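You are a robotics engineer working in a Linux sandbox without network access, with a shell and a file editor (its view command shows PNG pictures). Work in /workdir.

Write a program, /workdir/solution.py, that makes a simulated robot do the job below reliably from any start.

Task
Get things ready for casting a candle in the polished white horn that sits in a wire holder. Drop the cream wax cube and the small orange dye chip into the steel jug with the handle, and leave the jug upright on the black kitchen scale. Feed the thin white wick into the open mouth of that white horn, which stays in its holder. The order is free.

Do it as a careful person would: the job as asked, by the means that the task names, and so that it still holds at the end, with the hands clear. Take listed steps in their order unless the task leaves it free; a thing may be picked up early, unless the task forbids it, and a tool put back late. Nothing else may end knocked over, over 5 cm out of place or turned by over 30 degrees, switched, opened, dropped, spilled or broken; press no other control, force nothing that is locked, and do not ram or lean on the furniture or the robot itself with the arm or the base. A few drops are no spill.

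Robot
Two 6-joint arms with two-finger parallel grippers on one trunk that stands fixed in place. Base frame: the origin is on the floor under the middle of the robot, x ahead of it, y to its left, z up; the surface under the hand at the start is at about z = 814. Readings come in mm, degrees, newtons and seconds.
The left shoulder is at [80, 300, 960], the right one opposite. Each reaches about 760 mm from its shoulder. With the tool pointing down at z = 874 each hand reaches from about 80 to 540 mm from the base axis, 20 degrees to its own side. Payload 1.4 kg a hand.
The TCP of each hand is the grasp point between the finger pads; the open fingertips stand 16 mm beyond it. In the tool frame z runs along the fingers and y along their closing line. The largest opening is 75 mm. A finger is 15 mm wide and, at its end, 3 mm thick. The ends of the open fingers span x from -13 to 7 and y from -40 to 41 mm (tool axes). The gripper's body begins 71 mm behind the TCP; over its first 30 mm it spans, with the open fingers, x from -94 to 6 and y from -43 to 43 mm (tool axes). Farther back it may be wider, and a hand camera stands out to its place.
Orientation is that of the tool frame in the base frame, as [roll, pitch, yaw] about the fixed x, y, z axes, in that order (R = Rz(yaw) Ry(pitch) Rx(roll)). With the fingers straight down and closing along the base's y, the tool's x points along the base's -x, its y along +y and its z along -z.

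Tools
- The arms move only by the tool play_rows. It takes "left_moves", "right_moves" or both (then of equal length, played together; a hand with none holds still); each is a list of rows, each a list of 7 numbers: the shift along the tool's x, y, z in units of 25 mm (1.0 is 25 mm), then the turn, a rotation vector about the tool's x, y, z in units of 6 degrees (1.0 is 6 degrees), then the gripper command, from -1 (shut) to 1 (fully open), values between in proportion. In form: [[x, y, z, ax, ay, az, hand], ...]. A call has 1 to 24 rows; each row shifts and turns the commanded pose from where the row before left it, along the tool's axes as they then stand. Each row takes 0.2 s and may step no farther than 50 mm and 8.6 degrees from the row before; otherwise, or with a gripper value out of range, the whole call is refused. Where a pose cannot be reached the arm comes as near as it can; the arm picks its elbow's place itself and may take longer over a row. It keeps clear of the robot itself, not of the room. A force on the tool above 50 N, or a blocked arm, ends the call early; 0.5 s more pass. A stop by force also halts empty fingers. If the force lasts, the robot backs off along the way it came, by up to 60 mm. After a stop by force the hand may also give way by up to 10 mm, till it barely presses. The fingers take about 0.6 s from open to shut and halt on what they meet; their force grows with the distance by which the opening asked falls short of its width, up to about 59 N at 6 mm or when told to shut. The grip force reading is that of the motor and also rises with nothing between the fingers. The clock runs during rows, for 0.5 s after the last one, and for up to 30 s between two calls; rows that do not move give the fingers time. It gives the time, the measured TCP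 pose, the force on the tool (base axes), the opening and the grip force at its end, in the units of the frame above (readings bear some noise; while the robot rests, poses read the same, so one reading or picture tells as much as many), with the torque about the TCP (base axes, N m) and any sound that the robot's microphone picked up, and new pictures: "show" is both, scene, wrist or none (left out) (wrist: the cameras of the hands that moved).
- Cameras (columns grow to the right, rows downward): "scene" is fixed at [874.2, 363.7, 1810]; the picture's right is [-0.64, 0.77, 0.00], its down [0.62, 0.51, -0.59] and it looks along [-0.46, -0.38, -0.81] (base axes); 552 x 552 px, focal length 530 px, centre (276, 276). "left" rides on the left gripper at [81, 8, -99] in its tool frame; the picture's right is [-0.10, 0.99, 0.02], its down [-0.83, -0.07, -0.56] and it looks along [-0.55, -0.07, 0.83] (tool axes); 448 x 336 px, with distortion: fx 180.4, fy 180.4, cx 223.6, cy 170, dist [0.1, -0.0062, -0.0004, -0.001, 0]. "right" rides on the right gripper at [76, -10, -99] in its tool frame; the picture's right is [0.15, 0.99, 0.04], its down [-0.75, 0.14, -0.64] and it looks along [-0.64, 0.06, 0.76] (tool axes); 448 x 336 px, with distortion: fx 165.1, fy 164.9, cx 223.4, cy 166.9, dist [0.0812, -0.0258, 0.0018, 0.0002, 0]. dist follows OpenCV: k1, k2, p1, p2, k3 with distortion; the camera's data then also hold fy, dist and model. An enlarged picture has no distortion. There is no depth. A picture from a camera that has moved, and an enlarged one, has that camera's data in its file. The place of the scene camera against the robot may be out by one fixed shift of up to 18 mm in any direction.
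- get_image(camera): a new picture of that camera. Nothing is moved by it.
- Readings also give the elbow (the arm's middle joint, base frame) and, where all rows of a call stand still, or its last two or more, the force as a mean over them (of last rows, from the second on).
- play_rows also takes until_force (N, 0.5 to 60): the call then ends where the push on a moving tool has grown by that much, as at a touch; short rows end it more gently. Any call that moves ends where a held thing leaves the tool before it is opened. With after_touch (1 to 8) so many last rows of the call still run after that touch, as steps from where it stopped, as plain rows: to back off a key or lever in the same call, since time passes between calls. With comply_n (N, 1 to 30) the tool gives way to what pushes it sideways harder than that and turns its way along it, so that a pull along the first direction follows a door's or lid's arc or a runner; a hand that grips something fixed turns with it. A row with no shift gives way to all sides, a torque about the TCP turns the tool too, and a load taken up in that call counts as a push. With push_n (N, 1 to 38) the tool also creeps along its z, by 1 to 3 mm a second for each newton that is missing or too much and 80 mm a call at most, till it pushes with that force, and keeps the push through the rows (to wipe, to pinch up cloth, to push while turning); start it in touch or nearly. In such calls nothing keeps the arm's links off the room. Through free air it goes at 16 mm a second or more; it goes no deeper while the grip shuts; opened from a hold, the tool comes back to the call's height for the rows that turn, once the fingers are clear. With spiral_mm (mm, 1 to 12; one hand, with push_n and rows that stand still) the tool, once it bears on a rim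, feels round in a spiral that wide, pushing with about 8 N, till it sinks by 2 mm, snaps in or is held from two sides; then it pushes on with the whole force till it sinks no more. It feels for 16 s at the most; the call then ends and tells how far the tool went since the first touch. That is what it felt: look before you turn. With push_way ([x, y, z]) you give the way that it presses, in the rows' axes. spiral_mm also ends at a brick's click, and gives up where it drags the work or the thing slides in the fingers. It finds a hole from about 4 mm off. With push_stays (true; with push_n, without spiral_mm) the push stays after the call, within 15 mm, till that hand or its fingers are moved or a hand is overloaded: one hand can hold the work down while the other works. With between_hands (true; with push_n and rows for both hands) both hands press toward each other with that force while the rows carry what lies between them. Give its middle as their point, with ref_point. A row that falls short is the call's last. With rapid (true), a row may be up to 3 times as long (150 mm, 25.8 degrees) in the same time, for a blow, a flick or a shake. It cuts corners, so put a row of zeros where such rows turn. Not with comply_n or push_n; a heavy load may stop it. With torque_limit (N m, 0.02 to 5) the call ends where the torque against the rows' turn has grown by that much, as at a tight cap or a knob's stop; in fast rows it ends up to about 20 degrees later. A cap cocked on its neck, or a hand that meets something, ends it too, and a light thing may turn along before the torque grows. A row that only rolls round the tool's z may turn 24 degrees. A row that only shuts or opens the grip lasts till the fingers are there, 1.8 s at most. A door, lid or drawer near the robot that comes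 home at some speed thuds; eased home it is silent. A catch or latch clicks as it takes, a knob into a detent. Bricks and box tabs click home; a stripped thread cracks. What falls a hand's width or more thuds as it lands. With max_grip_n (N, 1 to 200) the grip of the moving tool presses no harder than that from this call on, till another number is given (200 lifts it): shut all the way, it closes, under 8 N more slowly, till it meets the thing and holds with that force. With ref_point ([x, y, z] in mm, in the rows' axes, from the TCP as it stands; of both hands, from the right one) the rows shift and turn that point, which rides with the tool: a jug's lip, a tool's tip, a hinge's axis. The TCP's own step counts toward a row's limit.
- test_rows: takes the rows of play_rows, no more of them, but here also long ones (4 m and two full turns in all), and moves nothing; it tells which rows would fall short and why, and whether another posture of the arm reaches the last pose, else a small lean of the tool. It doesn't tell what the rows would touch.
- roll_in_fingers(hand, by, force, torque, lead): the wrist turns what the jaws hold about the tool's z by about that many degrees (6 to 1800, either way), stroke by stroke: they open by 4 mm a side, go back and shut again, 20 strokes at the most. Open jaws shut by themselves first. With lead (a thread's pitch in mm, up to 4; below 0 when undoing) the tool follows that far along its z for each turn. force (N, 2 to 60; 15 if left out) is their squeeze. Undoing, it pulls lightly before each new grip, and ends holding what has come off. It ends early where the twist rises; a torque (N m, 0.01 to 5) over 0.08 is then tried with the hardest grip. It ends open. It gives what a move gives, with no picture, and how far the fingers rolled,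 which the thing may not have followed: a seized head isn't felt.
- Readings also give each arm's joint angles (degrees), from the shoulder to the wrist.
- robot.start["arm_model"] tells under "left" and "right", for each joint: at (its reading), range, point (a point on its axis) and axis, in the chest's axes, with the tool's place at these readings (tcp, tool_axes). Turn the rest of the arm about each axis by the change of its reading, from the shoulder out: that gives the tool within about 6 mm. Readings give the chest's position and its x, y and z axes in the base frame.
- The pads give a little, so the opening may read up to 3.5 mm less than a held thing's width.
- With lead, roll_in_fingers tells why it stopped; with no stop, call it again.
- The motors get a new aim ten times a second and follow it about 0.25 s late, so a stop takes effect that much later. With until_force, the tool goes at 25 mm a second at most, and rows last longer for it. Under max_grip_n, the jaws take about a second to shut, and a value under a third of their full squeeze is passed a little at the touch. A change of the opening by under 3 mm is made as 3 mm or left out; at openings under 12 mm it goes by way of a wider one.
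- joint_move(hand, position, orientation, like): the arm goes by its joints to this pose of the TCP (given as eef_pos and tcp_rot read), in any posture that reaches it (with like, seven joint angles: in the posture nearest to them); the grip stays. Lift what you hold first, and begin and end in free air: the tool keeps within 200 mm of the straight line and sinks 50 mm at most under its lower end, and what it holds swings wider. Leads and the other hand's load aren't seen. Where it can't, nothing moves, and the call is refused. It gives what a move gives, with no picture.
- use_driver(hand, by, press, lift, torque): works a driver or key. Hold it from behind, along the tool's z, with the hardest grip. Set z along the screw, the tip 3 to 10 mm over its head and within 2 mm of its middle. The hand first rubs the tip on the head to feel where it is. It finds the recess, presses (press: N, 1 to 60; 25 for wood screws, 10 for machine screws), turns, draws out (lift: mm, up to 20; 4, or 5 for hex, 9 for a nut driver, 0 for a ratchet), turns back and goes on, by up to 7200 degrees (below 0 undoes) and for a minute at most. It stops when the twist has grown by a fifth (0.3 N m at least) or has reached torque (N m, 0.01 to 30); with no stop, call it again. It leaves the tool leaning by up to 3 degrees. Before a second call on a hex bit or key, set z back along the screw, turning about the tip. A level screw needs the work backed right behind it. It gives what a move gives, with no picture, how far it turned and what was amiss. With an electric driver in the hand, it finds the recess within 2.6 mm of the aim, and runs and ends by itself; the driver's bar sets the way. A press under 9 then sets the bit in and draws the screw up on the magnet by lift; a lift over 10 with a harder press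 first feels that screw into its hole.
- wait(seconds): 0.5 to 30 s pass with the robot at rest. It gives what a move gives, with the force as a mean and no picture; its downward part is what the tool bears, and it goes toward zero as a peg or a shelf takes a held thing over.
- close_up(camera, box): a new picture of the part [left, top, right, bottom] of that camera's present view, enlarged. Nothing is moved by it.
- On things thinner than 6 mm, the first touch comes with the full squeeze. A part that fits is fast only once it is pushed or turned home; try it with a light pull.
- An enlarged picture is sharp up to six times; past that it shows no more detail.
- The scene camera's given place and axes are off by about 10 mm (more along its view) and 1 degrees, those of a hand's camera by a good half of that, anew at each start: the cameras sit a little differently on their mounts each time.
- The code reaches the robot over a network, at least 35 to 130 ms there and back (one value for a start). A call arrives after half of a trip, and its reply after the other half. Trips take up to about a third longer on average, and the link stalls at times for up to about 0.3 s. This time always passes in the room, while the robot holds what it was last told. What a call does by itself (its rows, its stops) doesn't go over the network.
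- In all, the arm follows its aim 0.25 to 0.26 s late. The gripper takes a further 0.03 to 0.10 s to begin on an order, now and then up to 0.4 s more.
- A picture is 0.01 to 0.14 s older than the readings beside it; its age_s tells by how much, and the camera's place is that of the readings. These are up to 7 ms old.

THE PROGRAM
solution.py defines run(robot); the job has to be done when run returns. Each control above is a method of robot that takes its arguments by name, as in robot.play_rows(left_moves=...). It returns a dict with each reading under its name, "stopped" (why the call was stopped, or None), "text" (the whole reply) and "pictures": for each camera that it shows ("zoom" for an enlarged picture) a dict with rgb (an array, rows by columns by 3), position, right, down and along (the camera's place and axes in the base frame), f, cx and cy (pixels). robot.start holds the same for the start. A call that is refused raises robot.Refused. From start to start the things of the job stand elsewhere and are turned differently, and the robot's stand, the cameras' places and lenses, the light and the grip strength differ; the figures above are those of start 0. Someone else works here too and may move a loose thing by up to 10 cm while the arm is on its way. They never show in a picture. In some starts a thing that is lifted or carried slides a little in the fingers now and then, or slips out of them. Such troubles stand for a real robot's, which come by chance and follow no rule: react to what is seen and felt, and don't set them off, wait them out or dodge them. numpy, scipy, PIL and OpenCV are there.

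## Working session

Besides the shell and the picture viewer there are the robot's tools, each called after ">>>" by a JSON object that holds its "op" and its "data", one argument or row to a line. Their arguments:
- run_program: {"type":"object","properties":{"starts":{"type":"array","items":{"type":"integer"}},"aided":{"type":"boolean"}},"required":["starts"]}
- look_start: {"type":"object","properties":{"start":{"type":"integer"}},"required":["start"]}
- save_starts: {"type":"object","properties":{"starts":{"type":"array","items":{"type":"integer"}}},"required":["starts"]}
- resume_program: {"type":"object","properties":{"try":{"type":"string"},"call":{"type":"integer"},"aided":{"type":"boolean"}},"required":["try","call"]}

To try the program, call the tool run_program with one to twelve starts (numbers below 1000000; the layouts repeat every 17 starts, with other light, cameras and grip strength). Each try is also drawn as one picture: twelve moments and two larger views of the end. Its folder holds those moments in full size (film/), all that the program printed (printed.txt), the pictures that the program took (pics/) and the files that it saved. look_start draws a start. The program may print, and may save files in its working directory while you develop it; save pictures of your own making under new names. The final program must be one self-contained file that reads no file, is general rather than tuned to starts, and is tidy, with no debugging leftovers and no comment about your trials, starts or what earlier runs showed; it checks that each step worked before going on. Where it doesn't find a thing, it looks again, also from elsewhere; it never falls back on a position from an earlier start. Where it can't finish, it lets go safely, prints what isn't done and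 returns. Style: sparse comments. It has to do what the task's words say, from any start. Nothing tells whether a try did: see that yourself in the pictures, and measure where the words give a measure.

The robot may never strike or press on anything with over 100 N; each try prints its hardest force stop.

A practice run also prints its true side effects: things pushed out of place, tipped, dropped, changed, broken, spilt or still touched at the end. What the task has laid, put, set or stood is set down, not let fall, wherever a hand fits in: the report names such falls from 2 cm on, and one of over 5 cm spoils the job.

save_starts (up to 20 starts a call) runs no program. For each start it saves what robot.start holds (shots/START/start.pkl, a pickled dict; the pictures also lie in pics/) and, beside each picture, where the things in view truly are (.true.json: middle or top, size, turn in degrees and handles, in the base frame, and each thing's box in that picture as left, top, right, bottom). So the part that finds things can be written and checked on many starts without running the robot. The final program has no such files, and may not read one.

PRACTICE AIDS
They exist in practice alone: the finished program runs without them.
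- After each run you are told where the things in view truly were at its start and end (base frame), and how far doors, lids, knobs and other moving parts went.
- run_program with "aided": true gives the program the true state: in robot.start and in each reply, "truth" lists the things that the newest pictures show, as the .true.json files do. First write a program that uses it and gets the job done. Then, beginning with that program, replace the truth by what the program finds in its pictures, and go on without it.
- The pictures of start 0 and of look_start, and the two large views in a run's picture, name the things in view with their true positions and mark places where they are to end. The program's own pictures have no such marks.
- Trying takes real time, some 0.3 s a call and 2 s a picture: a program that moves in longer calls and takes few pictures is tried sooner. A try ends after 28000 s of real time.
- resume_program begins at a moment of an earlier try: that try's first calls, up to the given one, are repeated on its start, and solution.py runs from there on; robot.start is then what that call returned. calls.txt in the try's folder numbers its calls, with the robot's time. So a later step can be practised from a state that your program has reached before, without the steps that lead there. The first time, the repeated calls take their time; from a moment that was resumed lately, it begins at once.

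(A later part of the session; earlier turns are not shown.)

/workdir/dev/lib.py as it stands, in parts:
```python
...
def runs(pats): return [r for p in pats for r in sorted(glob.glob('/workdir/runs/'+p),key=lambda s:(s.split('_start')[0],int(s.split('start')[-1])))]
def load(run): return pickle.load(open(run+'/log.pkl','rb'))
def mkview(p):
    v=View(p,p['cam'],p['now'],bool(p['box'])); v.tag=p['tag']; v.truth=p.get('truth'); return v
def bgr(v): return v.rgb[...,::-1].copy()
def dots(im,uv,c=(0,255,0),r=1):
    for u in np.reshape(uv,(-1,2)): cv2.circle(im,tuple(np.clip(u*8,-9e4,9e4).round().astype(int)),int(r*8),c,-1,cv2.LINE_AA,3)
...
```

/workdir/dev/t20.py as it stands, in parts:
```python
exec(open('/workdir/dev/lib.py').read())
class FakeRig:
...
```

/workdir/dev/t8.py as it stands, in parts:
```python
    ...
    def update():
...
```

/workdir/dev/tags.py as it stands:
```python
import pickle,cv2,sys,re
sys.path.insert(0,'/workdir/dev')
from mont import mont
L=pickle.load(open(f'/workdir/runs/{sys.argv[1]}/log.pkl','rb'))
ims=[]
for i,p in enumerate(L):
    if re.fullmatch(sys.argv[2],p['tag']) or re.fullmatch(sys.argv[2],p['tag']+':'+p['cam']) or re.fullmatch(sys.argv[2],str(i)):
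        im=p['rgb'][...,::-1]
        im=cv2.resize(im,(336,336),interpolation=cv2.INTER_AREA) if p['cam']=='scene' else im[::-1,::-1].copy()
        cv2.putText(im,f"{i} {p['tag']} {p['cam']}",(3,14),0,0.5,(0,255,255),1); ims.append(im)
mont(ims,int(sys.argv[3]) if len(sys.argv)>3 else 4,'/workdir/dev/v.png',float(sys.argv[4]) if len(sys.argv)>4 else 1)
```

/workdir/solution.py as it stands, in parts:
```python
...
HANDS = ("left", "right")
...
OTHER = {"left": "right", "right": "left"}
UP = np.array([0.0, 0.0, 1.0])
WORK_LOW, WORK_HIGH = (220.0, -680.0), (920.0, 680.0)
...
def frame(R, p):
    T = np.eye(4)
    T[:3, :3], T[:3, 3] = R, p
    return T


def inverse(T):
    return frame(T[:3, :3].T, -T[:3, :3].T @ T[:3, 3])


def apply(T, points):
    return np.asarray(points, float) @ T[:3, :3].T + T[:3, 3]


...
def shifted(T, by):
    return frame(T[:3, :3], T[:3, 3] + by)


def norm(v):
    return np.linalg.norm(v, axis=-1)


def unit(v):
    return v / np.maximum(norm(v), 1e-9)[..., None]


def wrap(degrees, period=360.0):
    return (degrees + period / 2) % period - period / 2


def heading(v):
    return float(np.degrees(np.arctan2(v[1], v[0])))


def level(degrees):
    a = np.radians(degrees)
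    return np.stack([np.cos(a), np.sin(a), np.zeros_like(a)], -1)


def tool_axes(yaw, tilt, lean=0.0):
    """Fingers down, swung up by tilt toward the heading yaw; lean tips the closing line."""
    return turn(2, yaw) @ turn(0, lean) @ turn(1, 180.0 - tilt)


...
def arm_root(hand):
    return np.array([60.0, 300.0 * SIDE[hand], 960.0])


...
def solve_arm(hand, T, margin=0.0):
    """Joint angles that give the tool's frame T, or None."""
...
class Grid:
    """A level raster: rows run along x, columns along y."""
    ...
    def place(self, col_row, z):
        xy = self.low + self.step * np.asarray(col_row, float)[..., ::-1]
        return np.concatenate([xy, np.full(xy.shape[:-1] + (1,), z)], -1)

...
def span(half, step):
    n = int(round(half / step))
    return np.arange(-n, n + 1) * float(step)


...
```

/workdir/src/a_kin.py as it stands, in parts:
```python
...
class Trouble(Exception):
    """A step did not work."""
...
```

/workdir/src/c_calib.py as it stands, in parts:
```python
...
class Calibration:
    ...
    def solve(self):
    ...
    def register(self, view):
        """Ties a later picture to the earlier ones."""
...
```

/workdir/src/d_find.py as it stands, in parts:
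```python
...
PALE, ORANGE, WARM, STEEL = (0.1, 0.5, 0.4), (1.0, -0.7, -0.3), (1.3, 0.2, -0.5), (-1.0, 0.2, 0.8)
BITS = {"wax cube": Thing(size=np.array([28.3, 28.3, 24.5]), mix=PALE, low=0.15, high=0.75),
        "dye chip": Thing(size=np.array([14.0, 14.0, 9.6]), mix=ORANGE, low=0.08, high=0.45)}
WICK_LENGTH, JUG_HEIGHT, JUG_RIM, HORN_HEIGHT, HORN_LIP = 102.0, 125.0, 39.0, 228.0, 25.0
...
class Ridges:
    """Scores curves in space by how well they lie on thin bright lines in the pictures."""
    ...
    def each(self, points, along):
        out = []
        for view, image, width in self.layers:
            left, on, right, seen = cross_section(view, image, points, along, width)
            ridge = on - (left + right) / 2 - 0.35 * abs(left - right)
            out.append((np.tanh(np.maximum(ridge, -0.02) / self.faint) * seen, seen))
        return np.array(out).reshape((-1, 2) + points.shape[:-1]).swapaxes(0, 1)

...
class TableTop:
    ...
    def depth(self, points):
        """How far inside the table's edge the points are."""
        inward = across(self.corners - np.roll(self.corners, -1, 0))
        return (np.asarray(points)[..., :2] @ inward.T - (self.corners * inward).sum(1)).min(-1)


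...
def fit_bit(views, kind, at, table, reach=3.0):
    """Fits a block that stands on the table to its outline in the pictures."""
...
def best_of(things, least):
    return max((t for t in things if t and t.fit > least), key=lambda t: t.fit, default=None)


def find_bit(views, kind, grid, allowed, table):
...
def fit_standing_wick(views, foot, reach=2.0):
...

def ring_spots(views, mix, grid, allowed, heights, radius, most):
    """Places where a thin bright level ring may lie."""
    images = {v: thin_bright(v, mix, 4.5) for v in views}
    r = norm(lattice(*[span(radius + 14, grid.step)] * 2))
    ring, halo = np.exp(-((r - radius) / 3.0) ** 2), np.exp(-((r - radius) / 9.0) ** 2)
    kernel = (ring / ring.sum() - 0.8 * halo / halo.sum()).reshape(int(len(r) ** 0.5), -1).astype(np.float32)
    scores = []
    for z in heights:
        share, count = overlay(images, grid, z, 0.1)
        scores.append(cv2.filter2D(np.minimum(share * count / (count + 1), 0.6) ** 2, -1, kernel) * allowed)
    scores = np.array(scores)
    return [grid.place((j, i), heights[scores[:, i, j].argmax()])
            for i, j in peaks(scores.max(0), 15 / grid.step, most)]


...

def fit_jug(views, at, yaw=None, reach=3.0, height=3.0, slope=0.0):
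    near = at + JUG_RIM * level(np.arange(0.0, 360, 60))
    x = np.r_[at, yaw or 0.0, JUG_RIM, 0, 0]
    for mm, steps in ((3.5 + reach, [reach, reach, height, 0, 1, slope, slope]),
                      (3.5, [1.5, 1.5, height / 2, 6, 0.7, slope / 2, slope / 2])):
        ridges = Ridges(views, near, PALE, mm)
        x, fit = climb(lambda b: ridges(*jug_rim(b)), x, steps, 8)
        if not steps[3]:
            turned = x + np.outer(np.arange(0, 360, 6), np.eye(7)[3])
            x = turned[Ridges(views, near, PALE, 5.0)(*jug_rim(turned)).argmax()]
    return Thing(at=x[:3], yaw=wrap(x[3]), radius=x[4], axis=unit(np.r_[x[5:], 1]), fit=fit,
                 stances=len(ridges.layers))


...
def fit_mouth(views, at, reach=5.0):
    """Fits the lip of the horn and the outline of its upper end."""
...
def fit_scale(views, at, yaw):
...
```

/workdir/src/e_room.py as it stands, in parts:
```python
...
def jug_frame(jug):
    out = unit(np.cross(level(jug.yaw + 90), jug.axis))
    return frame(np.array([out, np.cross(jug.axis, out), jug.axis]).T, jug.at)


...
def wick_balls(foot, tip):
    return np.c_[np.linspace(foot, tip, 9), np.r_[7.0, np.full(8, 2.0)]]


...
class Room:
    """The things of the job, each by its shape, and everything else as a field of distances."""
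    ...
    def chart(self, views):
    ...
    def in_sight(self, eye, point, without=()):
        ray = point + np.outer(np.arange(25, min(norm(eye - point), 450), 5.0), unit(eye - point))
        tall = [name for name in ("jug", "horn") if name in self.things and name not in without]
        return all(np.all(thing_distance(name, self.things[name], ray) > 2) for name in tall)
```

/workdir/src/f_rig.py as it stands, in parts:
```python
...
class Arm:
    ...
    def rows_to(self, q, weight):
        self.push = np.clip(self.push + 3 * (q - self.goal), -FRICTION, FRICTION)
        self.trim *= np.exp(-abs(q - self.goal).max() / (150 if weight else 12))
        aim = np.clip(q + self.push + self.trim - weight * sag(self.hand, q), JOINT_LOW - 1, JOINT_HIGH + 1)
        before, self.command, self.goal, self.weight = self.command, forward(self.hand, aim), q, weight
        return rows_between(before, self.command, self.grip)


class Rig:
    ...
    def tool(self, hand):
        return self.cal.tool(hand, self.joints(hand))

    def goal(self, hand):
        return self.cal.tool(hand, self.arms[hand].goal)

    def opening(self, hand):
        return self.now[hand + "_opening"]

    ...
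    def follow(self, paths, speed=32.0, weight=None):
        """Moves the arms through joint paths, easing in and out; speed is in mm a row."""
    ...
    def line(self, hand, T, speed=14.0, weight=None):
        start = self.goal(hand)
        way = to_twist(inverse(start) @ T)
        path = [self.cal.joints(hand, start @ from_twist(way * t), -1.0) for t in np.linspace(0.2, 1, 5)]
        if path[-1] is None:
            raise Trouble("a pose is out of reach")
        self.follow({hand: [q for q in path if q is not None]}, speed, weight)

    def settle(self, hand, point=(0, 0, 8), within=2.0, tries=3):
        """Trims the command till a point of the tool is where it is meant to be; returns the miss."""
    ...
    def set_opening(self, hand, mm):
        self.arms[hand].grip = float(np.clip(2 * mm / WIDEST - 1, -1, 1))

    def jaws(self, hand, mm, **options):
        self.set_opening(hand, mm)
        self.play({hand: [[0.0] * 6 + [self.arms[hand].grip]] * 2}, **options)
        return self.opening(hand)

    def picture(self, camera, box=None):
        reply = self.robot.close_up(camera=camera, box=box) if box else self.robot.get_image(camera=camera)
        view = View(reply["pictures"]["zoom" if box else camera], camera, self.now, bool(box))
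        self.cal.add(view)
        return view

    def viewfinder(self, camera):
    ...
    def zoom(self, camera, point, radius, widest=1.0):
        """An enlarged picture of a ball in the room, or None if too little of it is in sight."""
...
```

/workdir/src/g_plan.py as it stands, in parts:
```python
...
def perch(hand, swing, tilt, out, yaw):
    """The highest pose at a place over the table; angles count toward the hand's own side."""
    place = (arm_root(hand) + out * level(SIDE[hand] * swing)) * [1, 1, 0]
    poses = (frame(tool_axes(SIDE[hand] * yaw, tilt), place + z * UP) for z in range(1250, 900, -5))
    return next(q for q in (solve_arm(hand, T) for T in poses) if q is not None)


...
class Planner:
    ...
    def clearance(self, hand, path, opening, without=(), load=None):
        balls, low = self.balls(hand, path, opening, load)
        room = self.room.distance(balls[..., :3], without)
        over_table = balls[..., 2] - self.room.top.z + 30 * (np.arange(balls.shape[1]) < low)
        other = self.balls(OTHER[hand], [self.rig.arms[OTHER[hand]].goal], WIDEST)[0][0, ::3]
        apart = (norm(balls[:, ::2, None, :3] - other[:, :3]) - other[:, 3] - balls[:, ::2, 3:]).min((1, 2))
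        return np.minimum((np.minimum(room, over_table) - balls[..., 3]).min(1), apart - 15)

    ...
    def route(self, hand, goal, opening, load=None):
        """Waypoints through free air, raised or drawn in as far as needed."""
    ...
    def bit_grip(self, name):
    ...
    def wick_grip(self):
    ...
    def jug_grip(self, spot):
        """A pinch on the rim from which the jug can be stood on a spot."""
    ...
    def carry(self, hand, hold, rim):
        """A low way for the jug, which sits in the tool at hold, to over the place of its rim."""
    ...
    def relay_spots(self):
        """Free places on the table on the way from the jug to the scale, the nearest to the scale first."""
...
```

```bash
cd /workdir && python - <<'EOF'
import re
p='src/d_find.py'; s=open(p).read()
s=s.replace('''def ring_spots(''','''def fit_held_wick(views, tool, grip, end):
    """Where a wick has slid to in the fingers: its gripped point and its lower end, in the tool's axes."""
    turns, slides = span(45, 1.0), span(9, 0.75)
    angle = heading((end - grip)[::-2]) + turns
    way = level(angle)[:, None, [1, 2, 0]]
    starts = grip + level(angle + 90)[:, None, [1, 2, 0]] * slides[:, None]
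    points = apply(tool, starts[:, :, None] + way[:, :, None] * np.linspace(16, norm(end - grip) - 6, 24)[:, None])
    along, score = way[:, :, None] @ tool[:3, :3].T, -0.004 * abs(turns)[:, None] - 0.012 * abs(slides)
    for view in views:
        layers = [Ridges([view], points[45, 12], np.multiply(PALE, sign), 3.5, 0.08).each(points, along)[0]
                  for sign in (1, -1)]
        ridge = np.maximum(*layers).sum(0).mean(-1) ** 2
        side_on = abs(unit(view.eye - tool[:3, 3]) @ tool[:3, 1])
        score = score + ndimage.maximum_filter(ridge, (3, 5)) * max(side_on - 0.2, 0)
    i, j = np.unravel_index(score.argmax(), score.shape)
    return Thing(grip=starts[i, j], end=starts[i, j] + way[i, 0] * norm(end - grip), fit=score[i, j])


def ring_spots(''')
s=s.replace('''def fit_jug(views, at, yaw=None, reach=3.0, height=3.0, slope=0.0):
    near = at + JUG_RIM * level(np.arange(0.0, 360, 60))
    x = np.r_[at, yaw or 0.0, JUG_RIM, 0, 0]
    for mm, steps in ((3.5 + reach, [reach, reach, height, 0, 1, slope, slope]),
                      (3.5, [1.5, 1.5, height / 2, 6, 0.7, slope / 2, slope / 2])):''','''def fit_jug(views, at, yaw=0.0, radius=JUG_RIM, reach=3.0, height=3.0, slope=0.0):
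    near = at + radius * level(np.arange(0.0, 360, 60))
    x = np.r_[at, yaw, radius, 0, 0]
    for mm, steps in ((3.5 + reach, [reach, reach, height, 0, height / 3, slope, slope]),
                      (3.5, [1.5, 1.5, height / 2, 6, height / 4, slope / 2, slope / 2])):''')
s+='''

LEAST_FIT = {"wax cube": 0.3, "dye chip": 0.34, "wick": 0.45, "jug": 0.25, "horn": 0.22, "scale": 0.3}


def candidates(name, views, top, near=None, reach=None):
    """Fits of a thing anywhere on the table, or within reach of a place."""
    step = 4.0 if name == "scale" else 2.0
    if near is None:
        grid = Grid(WORK_LOW, WORK_HIGH, step)
        allowed = top.depth(grid.xy) > 0
    else:
        grid = Grid(near - reach - 38 * step, near + reach + 38 * step, step)
        allowed = (top.depth(grid.xy) > 0) & (norm(grid.xy - near[:2]) < reach)
    if name in BITS:
        return find_bit(views, BITS[name], grid, allowed, top.z)
    finder = {"wick": find_standing_wick, "jug": find_jug, "horn": find_mouth, "scale": find_scale}[name]
    return finder(views, grid, allowed, top.z)


def refit(name, views, top, thing):
    """Fits a thing anew where it was last seen."""
    if name in BITS:
        return fit_bit(views, BITS[name], thing.at, top.z)
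    if name == "wick":
        return fit_standing_wick(views, thing.at)
    if name == "jug":
        return fit_jug(views, thing.at, thing.yaw, thing.radius, height=1.5 * (len(views) > 2))
    return fit_mouth(views, thing.at, 3.0) if name == "horn" else fit_scale(views, thing.at, thing.yaw)
'''
open(p,'w').write(s)
p='src/f_rig.py'; s=open(p).read()
s=s.replace('''        self.trim *= np.exp(-abs(q - self.goal).max() / (150 if weight else 12))
''','''        self.trim *= np.exp(-abs(q - self.goal).max() / (150 if weight else 12))
        if weight < self.weight:
            self.trim *= weight / self.weight
''')
open(p,'w').write(s)
EOF
cat > src/h_job.py <<'EOF'


# ---------------------------------------------------------------- the job

LOOKOUTS = ((10, 32, 300, -30), (-20, 20, 280, -5), (-55, 26, 340, -10))
OUTWARD, PARKED = (-25, 28, 300, 30), (10, 24, 300, -30)
STEPS = {"wick": "the wick is not in the horn", "wax cube": "the wax cube is not in the jug",
         "dye chip": "the dye chip is not in the jug", "jug": "the jug is not on the scale"}
MOST_TRIES = 5


class Job:
    def __init__(self, robot):
        self.rig, self.room = Rig(robot), Room()
        self.plan, self.things = Planner(self.rig, self.room), self.room.things
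        self.troubles = (Trouble, robot.Refused)
        self.done, self.tries = set(), dict.fromkeys(STEPS, 0)
        self.held = None

    # -- looking

    def sweep(self):
        """Pictures of the whole workplace from several stances of each hand."""
        rig, views = self.rig, []
        for left, right in [*zip(LOOKOUTS, LOOKOUTS[::-1]), (OUTWARD, OUTWARD), (PARKED, PARKED)]:
            rig.follow({"left": [perch("left", *left)], "right": [perch("right", *right)]})
            for hand in HANDS:
                views.append(rig.picture(hand))
                if left in LOOKOUTS:
                    views += [rig.picture(hand, box) for box in ([0, 0, 240, 180], [208, 0, 448, 180])]
        views += [rig.picture("scene"), rig.zoom("scene", np.array([520.0, -40.0, rig.cal.table + 45]), 400)]
        return [view for view in views if view]

    def first_look(self):
        rig = self.rig
        lifts = {h: [solve_arm(h, frame(tool_axes(0, tilt), rig.tool(h)[:3, 3] + z * UP)) for tilt, z in ((4, 45), (16, 125))]
                 for h in HANDS}
        rig.follow({h: [q for q in lifts[h] if q is not None] + [perch(h, *PARKED)] for h in HANDS})
        views = self.sweep()
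        rig.cal.solve()
        self.room.top = TableTop(views, rig.cal.table)
        self.take_stock(views)

    def look_again(self):
        views = self.sweep()
        for view in views:
            if view.camera in HANDS and not view.enlarged:
                self.rig.cal.register(view)
        self.take_stock(views)

    def take_stock(self, views):
        self.things.clear()
        for name in ("horn", "scale", "jug", "wick", *BITS):
            if name in self.done and name != "jug":
                continue
            found = sorted(candidates(name, views, self.room.top), key=lambda thing: -thing.fit)[:2]
            if found and found[0].fit < 1.3 * LEAST_FIT[name]:
                found = [refit(name, views + self.glance(name, thing.at), self.room.top, thing) for thing in found]
            if best_of(found, LEAST_FIT[name]):
                self.things[name] = best_of(found, LEAST_FIT[name])
        self.room.chart(views)

    def glance(self, name, point, radius=130, cameras=("scene", *HANDS)):
        """Enlarged pictures of a place from the cameras that have it in sight."""
        point = point + (50 if name == "wick" else 0) * UP
        clear = [c for c in cameras if self.room.in_sight(self.rig.viewfinder(c).eye, point, (name,))]
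        return [view for view in (self.rig.zoom(camera, point, radius) for camera in clear) if view]

    def refind(self, name, views):
        """Brings a thing's place up to date; tells whether it was still where it had been."""
        old, top = self.things[name], self.room.top
        found = [refit(name, views, top, old)]
        if views and not best_of(found, 1.3 * LEAST_FIT[name]):
            found += candidates(name, views, top, old.at, 125)
        new = best_of(found, LEAST_FIT[name])
        if not new:
            raise Trouble(f"the {name} is no longer in sight")
        self.things[name] = new
        return norm((new.at - old.at)[:2]) < 8

    # -- getting about

    def travel(self, hand, q, opening=None, load=None):
        if opening is not None:
            self.rig.set_opening(hand, opening)
        if abs(q - self.rig.arms[hand].goal).max() > 0.05:
            way = self.plan.route(hand, q, opening or self.rig.opening(hand), load)
            self.rig.follow({hand: way}, 32.0 if load is None else 22.0)

    def park(self, hand):
        self.travel(hand, perch(hand, *PARKED))

    def choose(self, name):
        if name not in self.things or {"wick": "horn", "jug": "scale"}.get(name, "jug") not in self.things:
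            return None
        if name in BITS:
            return self.plan.bit_grip(name)
        return self.plan.wick_grip() if name == "wick" else self.plan.jug_move()

    def close_on(self, name, force):
        """Brings the fingers round a thing, looking for it again on the way, and shuts them."""
        rig, views = self.rig, None
        for _ in range(8):
            grip = self.choose(name)
            if not grip:
                raise Trouble(f"no hand gets at the {name}")
            hand, seen_at = grip.hand, self.things[name].at
            self.park(OTHER[hand])
            self.travel(hand, grip.path[-1], grip.opening)
            if not views:
                views = self.glance(name, seen_at)
                views = views if self.refind(name, views) else None
                continue
            rig.line(hand, grip.poses[1])
            rig.settle(hand, tries=1)
            close = self.glance(name, seen_at, 75, (hand,))
            if close and not best_of([refit(name, close, self.room.top, self.things[name])], 0.6 * LEAST_FIT[name]):
                rig.line(hand, grip.poses[-1])
                views = None
                continue
            self.refind(name, views + close)
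            grip.poses = [shifted(T, (self.things[name].at - seen_at) * [1, 1, 0]) for T in grip.poses]
            rig.line(hand, grip.poses[0], 9.0)
            miss = rig.settle(hand)
            if norm(miss) > 7:
                raise Trouble(f"the fingers met something by the {name}")
            rig.jaws(hand, 0, max_grip_n=force)
            self.held = grip
            grip.name, grip.tool, grip.thing = name, rig.tool(hand), self.things.pop(name)
            return grip
        raise Trouble(f"the {name} does not stay in sight")

    def check_hold(self, least, most):
        if not least < self.rig.opening(self.held.hand) < most:
            raise (Slipped if self.rig.opening(self.held.hand) < 0.4 else Trouble)(f"the {self.held.name} is not held")

    def let_go(self, opening):
        self.rig.jaws(self.held.hand, opening)
        self.held = None

    # -- the steps

    def drop_in(self, name):
        rig, grip = self.rig, self.close_on(name, 20)
        hand, bit = grip.hand, grip.thing
        widths = 0.55 * grip.width, 1.45 * grip.width
        self.check_hold(*widths)
        rig.line(hand, grip.poses[-1])
        point = apply(inverse(grip.tool), bit.at) * [1, 0, 1]
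        load, steady = np.array([[*point, 0.75 * grip.width]]), False
        for _ in range(5):
            self.check_hold(*widths)
            drop = self.plan.drop(hand, self.things["jug"], point, grip.width + 10)
            if not drop:
                raise Trouble("the jug is out of reach")
            self.travel(hand, drop.path[1 if steady else -1], load=load)
            if steady:
                break
            steady = self.refind("jug", self.glance("jug", self.things["jug"].at))
        rig.line(hand, drop.poses[0], 9.0)
        rig.settle(hand, point, 3.0, 1)
        self.check_hold(*widths)
        self.let_go(rig.opening(hand) + 11)
        rig.line(hand, drop.poses[-1])
        self.done.add(name)

    def feed_wick(self, name):
        rig, grip = self.rig, self.close_on(name, 25)
        hand = grip.hand
        self.check_hold(0.4, 6)
        end, tip = apply(inverse(grip.tool), [grip.thing.at, grip.thing.tip]) * [1, 0, 1]
        hang = Thing(grip=tip + 17 * unit(end - tip), end=end)
        rig.line(hand, grip.poses[2])
        steady = False
        for _ in range(5):
            self.check_hold(0.4, 6)
            feed = self.plan.feed(hand, hang.grip, hang.end)
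            if not feed:
                raise Trouble("the wick cannot be led into the horn")
            self.travel(hand, feed.path[-1], load=wick_balls(hang.end, hang.grip))
            if steady:
                break
            views = self.glance("horn", self.things["horn"].at + 40 * UP, 100)
            hang = fit_held_wick(views, rig.tool(hand), hang.grip, hang.end)
            steady = self.refind("horn", views)
        for T in feed.poses[2::-1]:
            rig.line(hand, T, 8.0)
            if norm(rig.settle(hand, hang.end, 3.0, 1)) > 10:
                raise Trouble("the wick met something at the horn")
        self.check_hold(0.4, 6)
        self.let_go(16)
        rig.line(hand, feed.poses[1])
        self.glance("horn", self.things["horn"].at, 60)
        self.done.add(name)

    def stand_jug(self, name):
        rig, top = self.rig, self.room.top
        for hand in HANDS:
            self.park(hand)
        self.refind("scale", self.glance("scale", self.things["scale"].at, 200))
        grip = self.close_on(name, 200)
        hand, jug = grip.hand, grip.thing
        self.check_hold(0.4, 16)
        hold = inverse(grip.tool) @ jug_frame(jug)
        rim = grip.spot + min(jug.at[2] - top.z, 1.06 * JUG_HEIGHT) * UP
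        way = self.plan.carry(hand, hold, rim)
        if not way:
            raise Trouble("there is no free way for the jug")
        rig.follow({hand: [rig.arms[hand].goal]}, weight=0.6)
        rig.follow({hand: way.path[:1]}, 8.0, 1.0)
        for first in range(1, len(way.path), 7):
            rig.settle(hand, within=4.0, tries=2)
            self.check_hold(0.4, 16)
            rig.follow({hand: way.path[first:first + 7]}, 16.0)
        rig.settle(hand, within=4.0, tries=2)
        self.check_hold(0.4, 16)
        hung = rig.tool(hand) @ hold
        views = self.glance("jug", hung[:3, 3] - 50 * UP, 170)
        seen = fit_jug(views, hung[:3, 3], heading(hung[:, 0]), jug.radius, 6.0, 3.0, 0.05)
        if seen.fit > LEAST_FIT["jug"] and seen.stances > 1:
            hold = inverse(rig.tool(hand)) @ jug_frame(seen)
        foot = apply(hold, (grip.spot[2] - rim[2]) * UP)
        down = shifted(rig.goal(hand), grip.spot - apply(rig.goal(hand), foot))
        rig.line(hand, shifted(down, 12 * UP), 8.0)
        rig.settle(hand, foot, 3.0, 2)
        rig.line(hand, down, 4.0)
        rig.line(hand, shifted(down, -4 * UP), 1.0, 0.0)
        self.let_go(30)
        rig.line(hand, shifted(down, 45 * UP), 9.0)
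        jug.at, jug.yaw = rim, heading((down @ hold)[:, 0])
        self.things["jug"] = jug
        self.park(hand)
        views = self.glance("jug", rim - 60 * UP, 190)
        self.refind("jug", views)
        self.refind("scale", views)
        if self.jug_on_scale():
            self.done.add(name)

    def jug_on_scale(self):
        jug, scale = self.things.get("jug"), self.things.get("scale")
        return bool(jug and scale) and norm((jug.at - scale.pan)[:2]) < 20

    # -- order and recovery

    def next_step(self):
        def costs(names):
            grips = {name: self.choose(name) for name in names}
            return {name: grip.cost + 8 * self.tries[name] for name, grip in grips.items() if grip}

        todo = [name for name in STEPS if name not in self.done and self.tries[name] < MOST_TRIES]
        now = costs(name for name in todo if name != "jug")
        if "jug" in todo and min(now.values(), default=99) > 10 and self.choose("jug"):
            jug = self.things["jug"]
            self.things["jug"] = Thing(**{**vars(jug), "at": self.things["scale"].pan + JUG_HEIGHT * UP})
            later = costs(now)
            self.things["jug"] = jug
            now = {name: cost for name, cost in now.items() if cost < later.get(name, 99) + 5} or {"jug": 0}
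        return min(now, key=lambda name: max(now[name], 6), default=None)

    def back_off(self):
        """Puts down what is held and brings both hands clear."""
        rig, grip = self.rig, self.held
        if grip and rig.opening(grip.hand) > 0.4:
            if grip.name == "jug":
                T = rig.tool(grip.hand)
                rig.line(grip.hand, shifted(T, (grip.tool[2, 3] - T[2, 3]) * UP), 5.0, 0.0)
            else:
                self.travel(grip.hand, grip.path[2])
                rig.line(grip.hand, grip.poses[0], 9.0)
        if grip:
            self.let_go(grip.opening)
        for hand in HANDS:
            self.park(hand)

    def work(self):
        self.first_look()
        looks = 0
        while len(self.done) < len(STEPS) and looks < 3:
            name = self.next_step()
            try:
                if not name:
                    looks += 1
                    raise Trouble("nothing more can be found or reached")
                self.tries[name] += 1
                {"wick": self.feed_wick, "jug": self.stand_jug}.get(name, self.drop_in)(name)
            except self.troubles as trouble:
                print(f"Looking again: {trouble}")
                self.back_off()
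                self.look_again()


def run(robot):
    job = Job(robot)
    try:
        job.work()
        job.back_off()
    except job.troubles as trouble:
        print(f"Stopped: {trouble}")
    undone = [text for name, text in STEPS.items() if name not in job.done]
    print("Not done: " + "; ".join(undone) if undone else "Done.")
EOF
cat >> src/g_plan.py <<'EOF'

    def jug_move(self):
        """A grip that brings the jug to the scale or, failing that, to a place on the way."""
        for spot in [self.room.things["scale"].pan, *self.relay_spots()]:
            grip = self.jug_grip(spot)
            if grip:
                grip.spot = spot
                return grip
        return None
EOF
cat > dev/tail.py <<'EOF'


# ======== dev logging
import pickle, time, traceback, functools
np.set_printoptions(precision=1, suppress=True, linewidth=220)
DEV = Thing(log=None, T={}, pics=[], tag='start', job=None, depth=0, hook=None)
TN = {"wax cube": "wax cube", "dye chip": "dye chip", "wick": "tabbed wick", "jug": "big wax jug", "horn": "polished horn", "scale": "kitchen scale"}
def log(*a):
    print(f"{DEV.job.rig.now['time_s']:6.1f}" if DEV.job else '', ' ' * DEV.depth, *a, file=DEV.log, flush=True)
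def true_at(name):
    t = DEV.T.get(TN[name])
    if not t: return None
    c = np.array(t['centre'])
    if name in ('jug', 'horn'):
        c = c - level(t['yaw']) * (t['size'][0] - t['size'][1]) / 2; c[2] = t['foot_top_z'][1]
    if name == 'scale': c[2] = t['foot_top_z'][1]
    return c
def err(name, t):
    if not t: return 'None'
    c = true_at(name); at = (t.at + t.tip) / 2 if name == 'wick' else t.at
    y = ''
    if c is not None and name in (*BITS, 'jug'): y = f" dyaw {wrap(t.yaw - DEV.T[TN[name]]['yaw'], 90 if name in BITS else 360):.0f}"
    return f"{t.at} fit {t.fit:.2f}" + ('' if c is None else f' err {at - c}{y}') + (f' size {t.size}' if name in BITS else '')
def opt(o):
    if not o: return 'NONE'
    R = o.poses[0]; tilt = np.degrees(np.arccos(-R[2, 2])); yaw = heading(R[:3, 1]) - 90
    return f"{o.hand} at {R[:3,3]} t{tilt:.0f} off{wrap(yaw-heading(R[:3,3]-arm_root(o.hand))):.0f} o{o.opening:.0f} room{o.room:.0f} cost{o.cost:.0f}"
class Spy:
    def __init__(s, robot):
        s.r = robot; s.start = robot.start; s.Refused = robot.Refused; s.now = robot.start; s.n = 0
        s.keep(robot.start, None, None)
    def keep(s, r, cam, box):
        for t in r.get('truth') or []: DEV.T[t['name']] = t
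        for c, p in (r.get('pictures') or {}).items():
            p = dict(p); p.update(cam=cam or c, box=box, tag=DEV.tag, truth=dict(DEV.T), call=s.n, now={k: v for k, v in s.now.items() if k not in ('pictures', 'truth')})
            p['rgb'] = cv2.imencode('.png', np.ascontiguousarray(p['rgb'], np.uint8))[1]
            DEV.pics.append(p)
    def get_image(s, camera): s.n += 1; r = s.r.get_image(camera=camera); s.keep(r, camera, None); return r
    def close_up(s, camera, box): s.n += 1; r = s.r.close_up(camera=camera, box=box); s.keep(r, camera, box); return r
    def wait(s, **k): s.n += 1; s.now = s.r.wait(**k); return s.now
    def play_rows(s, **k):
        s.n += 1; s.now = r = s.r.play_rows(**k)
        extra = [l for l in r['text'].split('\n') if not l.startswith(('left_', 'right_', 'chest', 'time_s', 'left joints', 'right joints'))]
        if extra: log('!! call', s.n, extra)
        return r
def spy(owner, fn, after=None, before=None):
    f = owner[fn] if isinstance(owner, dict) else getattr(owner, fn)
    @functools.wraps(f)
    def g(*a, **k):
        if before: before(*a, **k)
        DEV.depth += 1
        try: r = f(*a, **k)
        finally: DEV.depth -= 1
        if after: after(r, *a, **k)
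        return r
    if isinstance(owner, dict): owner[fn] = g
    else: setattr(owner, fn, g)
def tag(t): DEV.tag = t; log('==', t, 'call', DEV.job.rig.robot.n, 'pic', len(DEV.pics))
def cams(views): return ''.join(v.camera[0] for v in views) if len(views) < 9 else len(views)
for _f in ('drop_in', 'feed_wick', 'stand_jug'): spy(Job, _f, before=lambda s, n: tag(n))
spy(Job, 'sweep', before=lambda s, *a: tag('survey'))
spy(Job, 'back_off', before=lambda s: (tag('back'), log(traceback.format_exc(limit=-2)[-400:] if sys.exc_info()[0] else '')))
spy(Job, 'choose', lambda r, s, n, *a: log('choose', n, opt(r)))
spy(Job, 'travel', lambda r, s, h, *a, **k: log('travel', h, s.rig.tool(h)[:3, 3], 'lag', s.rig.tool(h)[:3, 3] - s.rig.goal(h)[:3, 3], 'open', s.rig.opening(h)))
spy(Calibration, 'solve', lambda r, s: log('solve', round(r), 'table', round(s.table, 1), DEV.T.get('wax cube', {}).get('foot_top_z'), 'L', s.x[13:19], 'R', s.x[28:34]))
spy(globals(), 'candidates', lambda r, n, v, *a, **k: log('cands', n, cams(v), ' | '.join(err(n, t) for t in sorted(r, key=lambda t: -t.fit)[:2])))
spy(globals(), 'refit', lambda r, n, v, *a, **k: log('refit', n, cams(v), 'pic', len(DEV.pics), err(n, r)))
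def _held(r, v, tool, grip, end):
    t = DEV.T.get('tabbed wick'); c = apply(tool, r.end + 51 * unit(r.grip - r.end)); c0 = apply(tool, end + 51 * unit(grip - end))
    log('held wick', cams(v), 'pic', len(DEV.pics), f'fit {r.fit:.2f}', 'dgrip', r.grip - grip, 'dend', r.end - end, *(('err', c - t['centre'], 'nominal', c0 - t['centre']) if t else ()))
spy(globals(), 'fit_held_wick', _held)
spy(globals(), 'fit_jug', lambda r, v, at, *a, **k: len(a) > 4 and log('held jug', cams(v), 'pic', len(DEV.pics), err('jug', r), 'moved', r.at - at, 'axis', 57 * r.axis[:2], 'truetilt', DEV.T.get('big wax jug', {}).get('tilt')))
spy(Rig, 'settle', lambda r, s, h, *a, **k: log('settle', r, 'F', s.now[h + '_ft_force'], 'open', s.opening(h)))
spy(Rig, 'jaws', lambda r, s, h, mm, **k: log('jaws', round(mm), '->', r, s.now[h + '_finger_force'], 'call', s.robot.n))
spy(Planner, 'carry', lambda r, *a: log('carry', opt(r)))
for _f in ('feed', 'drop'): spy(Planner, _f, lambda r, *a, _f=_f: DEV.job.held and log(_f, opt(r)))
spy(Planner, 'route', lambda r, s, h, q, o, load=None: (lambda c: c.min() < 14 and log('TIGHT route', len(r), c.min().round(), c.argmin()))(s.clearance(h, r, o, (), load)))
spy(Job, '__init__', lambda r, s, robot: setattr(DEV, 'job', s))
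import sys
_run = run
def run(robot):
    DEV.log = open('log.txt', 'w'); t0 = time.process_time()
    try: _run(Spy(robot))
    except Exception: log(traceback.format_exc()); print('CRASH', traceback.format_exc()[-300:])
    finally:
        log('cpu', round(time.process_time() - t0), 'pics', len(DEV.pics)); pickle.dump(DEV.pics, open('log.pkl', 'wb'))
EOF
cat > dev/mk.sh <<'EOF'
#!/bin/bash
cd /workdir; cat src/*.py > solution.py; for f in "$@"; do cat dev/$f.py >> solution.py; done; python -c "import solution" && wc -l solution.py; rm -rf __pycache__
EOF
chmod +x dev/mk.sh; dev/mk.sh tail
python - <<'EOF'
p='/workdir/dev/lib.py'; s=open(p).read()
s=s.replace("def load(run): return pickle.load(open(run+'/log.pkl','rb'))","""def load(run):
    L=pickle.load(open(run+'/log.pkl','rb'))
    for p in L:
        if p['rgb'].ndim<3: p['rgb']=cv2.imdecode(p['rgb'],1)
    return L""")
open(p,'w').write(s)
p='/workdir/dev/tags.py'; s=open(p).read()
s=s.replace("im=p['rgb'][...,::-1]","im=(p['rgb'] if p['rgb'].ndim==3 else cv2.imdecode(p['rgb'],1))[...,::-1]")
open(p,'w').write(s)
EOF
df -h /workdir | tail -1
```

```text
1888 solution.py
/dev/vda        252G  3.5G   78G   5% /
```

>>> {"op": "run_program", "data": {
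  "starts": [0,1,3,9],
  "aided": true
}}

```text
start 0: the program ran to its end; ended at 574 s after 437 calls; force stops 0; side effects: none; picture: runs/007_start0/film.png
truly, at the start (base frame, mm): wax cube middle [528.0, -94.0, 827.0], turned 95.0 degrees; big wax jug middle [381.0, 222.0, 877.0], turned 32.0 degrees; dye chip middle [354.0, 27.0, 819.0], turned -167.0 degrees; kitchen scale pan top [498.0, -264.0, 832.0], turned -66.0 degrees; tabbed wick middle [586.0, -122.0, 866.0], turned -102.0 degrees; polished horn middle [755.0, -25.0, 953.0], turned -14.0 degrees; kitchen scale tare button middle [429.0, -352.0, 833.0], slid to -0.0 (shut 0.0, open 2.0); kitchen scale middle [482.0, -271.0, 823.0], turned -66.0 degrees; dye tray middle [527.0, 173.0, 818.0], turned -126.0 degrees; stirring stick middle [565.0, 486.0, 817.0], turned -68.0 degrees; slotted wick bar middle [623.0, -326.0, 817.0], turned -87.0 degrees; slotted wick bar middle [613.0, -207.0, 817.0], turned -82.0 degrees; lighter button middle [661.0, -301.0, 837.0], slid to -0.0 (shut 0.0, open 6.0); lighter safety slide middle [663.0, -274.0, 836.0], slid to -0.0 (shut 0.0, open 6.0); long lighter middle [661.0, -316.0, 824.0], turned -93.0 degrees; wax tray middle [723.0, 156.0, 823.0], turned -91.0 degrees
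truly, at the end (base frame, mm): big wax jug middle [518.0, -262.0, 895.0], turned -4.0 degrees; kitchen scale pan top [498.0, -264.0, 832.0], turned -66.0 degrees; tabbed wick middle [589.0, -128.0, 866.0], turned -104.0 degrees; polished horn middle [755.0, -28.0, 953.0], turned -15.0 degrees; kitchen scale tare button middle [429.0, -352.0, 833.0], slid to -0.0 (shut 0.0, open 2.0); kitchen scale middle [482.0, -271.0, 823.0], turned -66.0 degrees; dye tray middle [527.0, 173.0, 818.0], turned -126.0 degrees; stirring stick middle [565.0, 486.0, 817.0], turned -68.0 degrees; cow horn middle [401.0, -665.0, 832.0], turned -99.0 degrees; slotted wick bar middle [623.0, -326.0, 817.0], turned -87.0 degrees; lighter button middle [661.0, -301.0, 837.0], slid to -0.0 (shut 0.0, open 6.0); slotted wick bar middle [613.0, -207.0, 817.0], turned -82.0 degrees; lighter safety slide middle [663.0, -274.0, 836.0], slid to -0.0 (shut 0.0, open 6.0); long lighter middle [661.0, -316.0, 824.0], turned -93.0 degrees; dial thermometer middle [614.0, 552.0, 827.0], turned -131.0 degrees
truly, parts that move: kitchen scale tare button slides from 0 (shut) to 2 (open) mm: -0 at the start, -0 to -0 on the way, -0 at the end; lighter button slides from 0 (shut) to 6 (open) mm: -0 at the start, -0 to -0 on the way, -0 at the end; lighter safety slide slides from 0 (shut) to 6 (open) mm: -0 at the start, -0 to -0 on the way, -0 at the end
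Looking again: the horn is no longer in sight
Looking again: the horn is no longer in sight
Looking again: the horn is no longer in sight
Looking again: the horn is no longer in sight
Looking again: the horn is no longer in sight
Looking again: nothing more can be found or reached
Looking again: nothing more can be found or reached
Looking again: nothing more can be found or reached
Not done: the wick is not in the horn

start 1: the program ran to its end; ended at 228 s after 190 calls; force stops 0; side effects: none; picture: runs/007_start1/film.png
truly, at the start (base frame, mm): wax cube middle [475.0, -39.0, 847.0], turned -13.0 degrees; big wax jug middle [395.0, 144.0, 898.0], turned 136.0 degrees; dye chip middle [514.0, 41.0, 839.0], turned -120.0 degrees; kitchen scale pan top [402.0, -294.0, 852.0], turned -105.0 degrees; tabbed wick middle [541.0, -162.0, 887.0], turned -101.0 degrees; polished horn middle [746.0, -120.0, 975.0], turned -16.0 degrees; kitchen scale middle [385.0, -289.0, 843.0], turned -105.0 degrees; kitchen scale tare button middle [291.0, -320.0, 853.0], slid to -0.0 (shut 0.0, open 2.0); slotted wick bar middle [554.0, -252.0, 837.0], turned 87.0 degrees; slotted wick bar middle [535.0, -404.0, 837.0], turned -67.0 degrees; funnel middle [485.0, 339.0, 895.0], turned -89.0 degrees; lighter button middle [594.0, -294.0, 858.0], slid to -0.0 (shut 0.0, open 6.0); lighter safety slide middle [597.0, -267.0, 856.0], slid to -0.0 (shut 0.0, open 6.0); long lighter middle [592.0, -309.0, 844.0], turned -96.0 degrees; candle snuffer middle [643.0, -352.0, 852.0], turned -96.0 degrees; dye tray middle [565.0, 205.0, 838.0], turned -85.0 degrees
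truly, at the end (base frame, mm): wax cube middle [408.0, -288.0, 869.0], turned 8.0 degrees; big wax jug middle [423.0, -275.0, 916.0], turned 24.0 degrees; polished horn middle [746.0, -120.0, 975.0], turned -16.0 degrees; funnel middle [485.0, 339.0, 895.0], turned -89.0 degrees; kitchen scale tare button middle [291.0, -320.0, 853.0], slid to -0.0 (shut 0.0, open 2.0); kitchen scale middle [385.0, -289.0, 843.0], turned -105.0 degrees; oil bottle cap middle [439.0, -577.0, 974.0], turned 146.0 degrees; linseed oil bottle middle [439.0, -577.0, 906.0], turned 146.0 degrees; slotted wick bar middle [535.0, -404.0, 837.0], turned -67.0 degrees; slotted wick bar middle [554.0, -252.0, 837.0], turned 87.0 degrees; lighter button middle [594.0, -294.0, 858.0], slid to -0.0 (shut 0.0, open 6.0); lighter safety slide middle [597.0, -267.0, 856.0], slid to -0.0 (shut 0.0, open 6.0); dye tray middle [565.0, 205.0, 838.0], turned -85.0 degrees; long lighter middle [592.0, -309.0, 844.0], turned -96.0 degrees; cow horn middle [255.0, -671.0, 852.0], turned -110.0 degrees; candle snuffer middle [643.0, -352.0, 852.0], turned -96.0 degrees
truly, parts that move: kitchen scale tare button slides from 0 (shut) to 2 (open) mm: -0 at the start, -0 to -0 on the way, -0 at the end; lighter button slides from 0 (shut) to 6 (open) mm: -0 at the start, -0 to -0 on the way, -0 at the end; lighter safety slide slides from 0 (shut) to 6 (open) mm: -0 at the start, -0 to -0 on the way, -0 at the end
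Looking again: nothing more can be found or reached
Done.

start 3: the program ran to its end; ended at 174 s after 129 calls; force stops 0; side effects: none; picture: runs/007_start3/film.png
truly, at the start (base frame, mm): wax cube middle [456.0, 29.0, 822.0], turned 132.0 degrees; big wax jug middle [485.0, 202.0, 872.0], turned 120.0 degrees; dye chip middle [417.0, -78.0, 814.0], turned -69.0 degrees; kitchen scale pan top [441.0, -218.0, 826.0], turned -113.0 degrees; tabbed wick middle [583.0, -91.0, 860.0], turned -112.0 degrees; polished horn middle [780.0, -58.0, 946.0], turned -20.0 degrees; kitchen scale middle [425.0, -211.0, 818.0], turned -113.0 degrees; kitchen scale tare button middle [330.0, -227.0, 827.0], slid to -0.0 (shut 0.0, open 2.0); slotted wick bar middle [562.0, -315.0, 812.0], turned -116.0 degrees; funnel middle [484.0, -492.0, 869.0], turned 111.0 degrees; lighter button middle [626.0, -271.0, 832.0], slid to -0.0 (shut 0.0, open 6.0); slotted wick bar middle [591.0, -189.0, 812.0], turned -94.0 degrees; dye tray middle [611.0, 232.0, 813.0], turned -62.0 degrees; lighter safety slide middle [629.0, -245.0, 831.0], slid to -0.0 (shut 0.0, open 6.0); long lighter middle [624.0, -286.0, 819.0], turned -96.0 degrees; cow horn middle [297.0, -593.0, 827.0], turned -110.0 degrees
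truly, at the end (base frame, mm): wax cube middle [481.0, -231.0, 845.0], turned 68.0 degrees; big wax jug middle [451.0, -202.0, 889.0], turned 116.0 degrees; kitchen scale pan top [441.0, -218.0, 826.0], turned -113.0 degrees; tabbed wick middle [692.0, -29.0, 992.0], turned -123.0 degrees; polished horn middle [780.0, -58.0, 946.0], turned -20.0 degrees; kitchen scale tare button middle [330.0, -227.0, 827.0], slid to -0.0 (shut 0.0, open 2.0); funnel middle [484.0, -492.0, 869.0], turned 111.0 degrees; kitchen scale middle [425.0, -211.0, 818.0], turned -113.0 degrees; cow horn middle [297.0, -593.0, 827.0], turned -110.0 degrees; slotted wick bar middle [562.0, -315.0, 812.0], turned -116.0 degrees; lighter button middle [626.0, -271.0, 832.0], slid to -0.0 (shut 0.0, open 6.0); dye tray middle [611.0, 232.0, 813.0], turned -62.0 degrees; lighter safety slide middle [629.0, -245.0, 831.0], slid to -0.0 (shut 0.0, open 6.0); slotted wick bar middle [591.0, -189.0, 812.0], turned -94.0 degrees; long lighter middle [624.0, -286.0, 819.0], turned -96.0 degrees; stirring stick middle [609.0, 551.0, 812.0], turned -118.0 degrees
truly, parts that move: kitchen scale tare button slides from 0 (shut) to 2 (open) mm: -0 at the start, -0 to -0 on the way, -0 at the end; lighter button slides from 0 (shut) to 6 (open) mm: -0 at the start, -0 to -0 on the way, -0 at the end; lighter safety slide slides from 0 (shut) to 6 (open) mm: -0 at the start, -0 to -0 on the way, -0 at the end
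Done.

start 9: the program ran to its end; ended at 218 s after 154 calls; force stops 0; side effects: none; picture: runs/007_start9/film.png
truly, at the start (base frame, mm): wax cube middle [529.0, -270.0, 798.0], turned -150.0 degrees; big wax jug middle [653.0, -99.0, 847.0], turned 60.0 degrees; dye chip middle [534.0, -218.0, 791.0], turned 137.0 degrees; kitchen scale pan top [452.0, -434.0, 803.0], turned -112.0 degrees; tabbed wick middle [607.0, -405.0, 836.0], turned -130.0 degrees; polished horn middle [793.0, -470.0, 920.0], turned -22.0 degrees; kitchen scale middle [437.0, -428.0, 795.0], turned -112.0 degrees; kitchen scale tare button middle [344.0, -445.0, 804.0], slid to -0.0 (shut 0.0, open 2.0); slotted wick bar middle [581.0, -472.0, 789.0], turned -127.0 degrees; oil bottle cap middle [682.0, -315.0, 919.0], turned -168.0 degrees; linseed oil bottle middle [682.0, -315.0, 855.0], turned -168.0 degrees; slotted wick bar middle [507.0, -561.0, 789.0], turned -132.0 degrees; lighter safety slide middle [585.0, -528.0, 807.0], slid to -0.0 (shut 0.0, open 6.0); long lighter middle [559.0, -559.0, 796.0], turned -130.0 degrees; lighter button middle [568.0, -548.0, 809.0], slid to -0.0 (shut 0.0, open 6.0); candle snuffer middle [626.0, -582.0, 803.0], turned -137.0 degrees
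truly, at the end (base frame, mm): wax cube middle [467.0, -397.0, 819.0], turned -141.0 degrees; big wax jug middle [473.0, -417.0, 864.0], turned 2.0 degrees; kitchen scale pan top [452.0, -434.0, 803.0], turned -112.0 degrees; polished horn middle [793.0, -470.0, 920.0], turned -22.0 degrees; kitchen scale tare button middle [344.0, -445.0, 804.0], slid to -0.0 (shut 0.0, open 2.0); kitchen scale middle [437.0, -428.0, 795.0], turned -112.0 degrees; oil bottle cap middle [682.0, -315.0, 919.0], turned -168.0 degrees; slotted wick bar middle [581.0, -472.0, 789.0], turned -127.0 degrees; slotted wick bar middle [507.0, -561.0, 789.0], turned -132.0 degrees; lighter button middle [568.0, -548.0, 809.0], slid to -0.0 (shut 0.0, open 6.0); lighter safety slide middle [585.0, -528.0, 807.0], slid to -0.0 (shut 0.0, open 6.0); linseed oil bottle middle [682.0, -315.0, 855.0], turned -168.0 degrees; long lighter middle [559.0, -559.0, 796.0], turned -130.0 degrees; cow horn middle [125.0, -646.0, 804.0], turned -143.0 degrees
truly, parts that move: kitchen scale tare button slides from 0 (shut) to 2 (open) mm: -0 at the start, -0 to -0 on the way, -0 at the end; lighter safety slide slides from 0 (shut) to 6 (open) mm: -0 at the start, -0 to -0 on the way, -0 at the end; lighter button slides from 0 (shut) to 6 (open) mm: -0 at the start, -0 to -0 on the way, -0 at the end
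Done.
```

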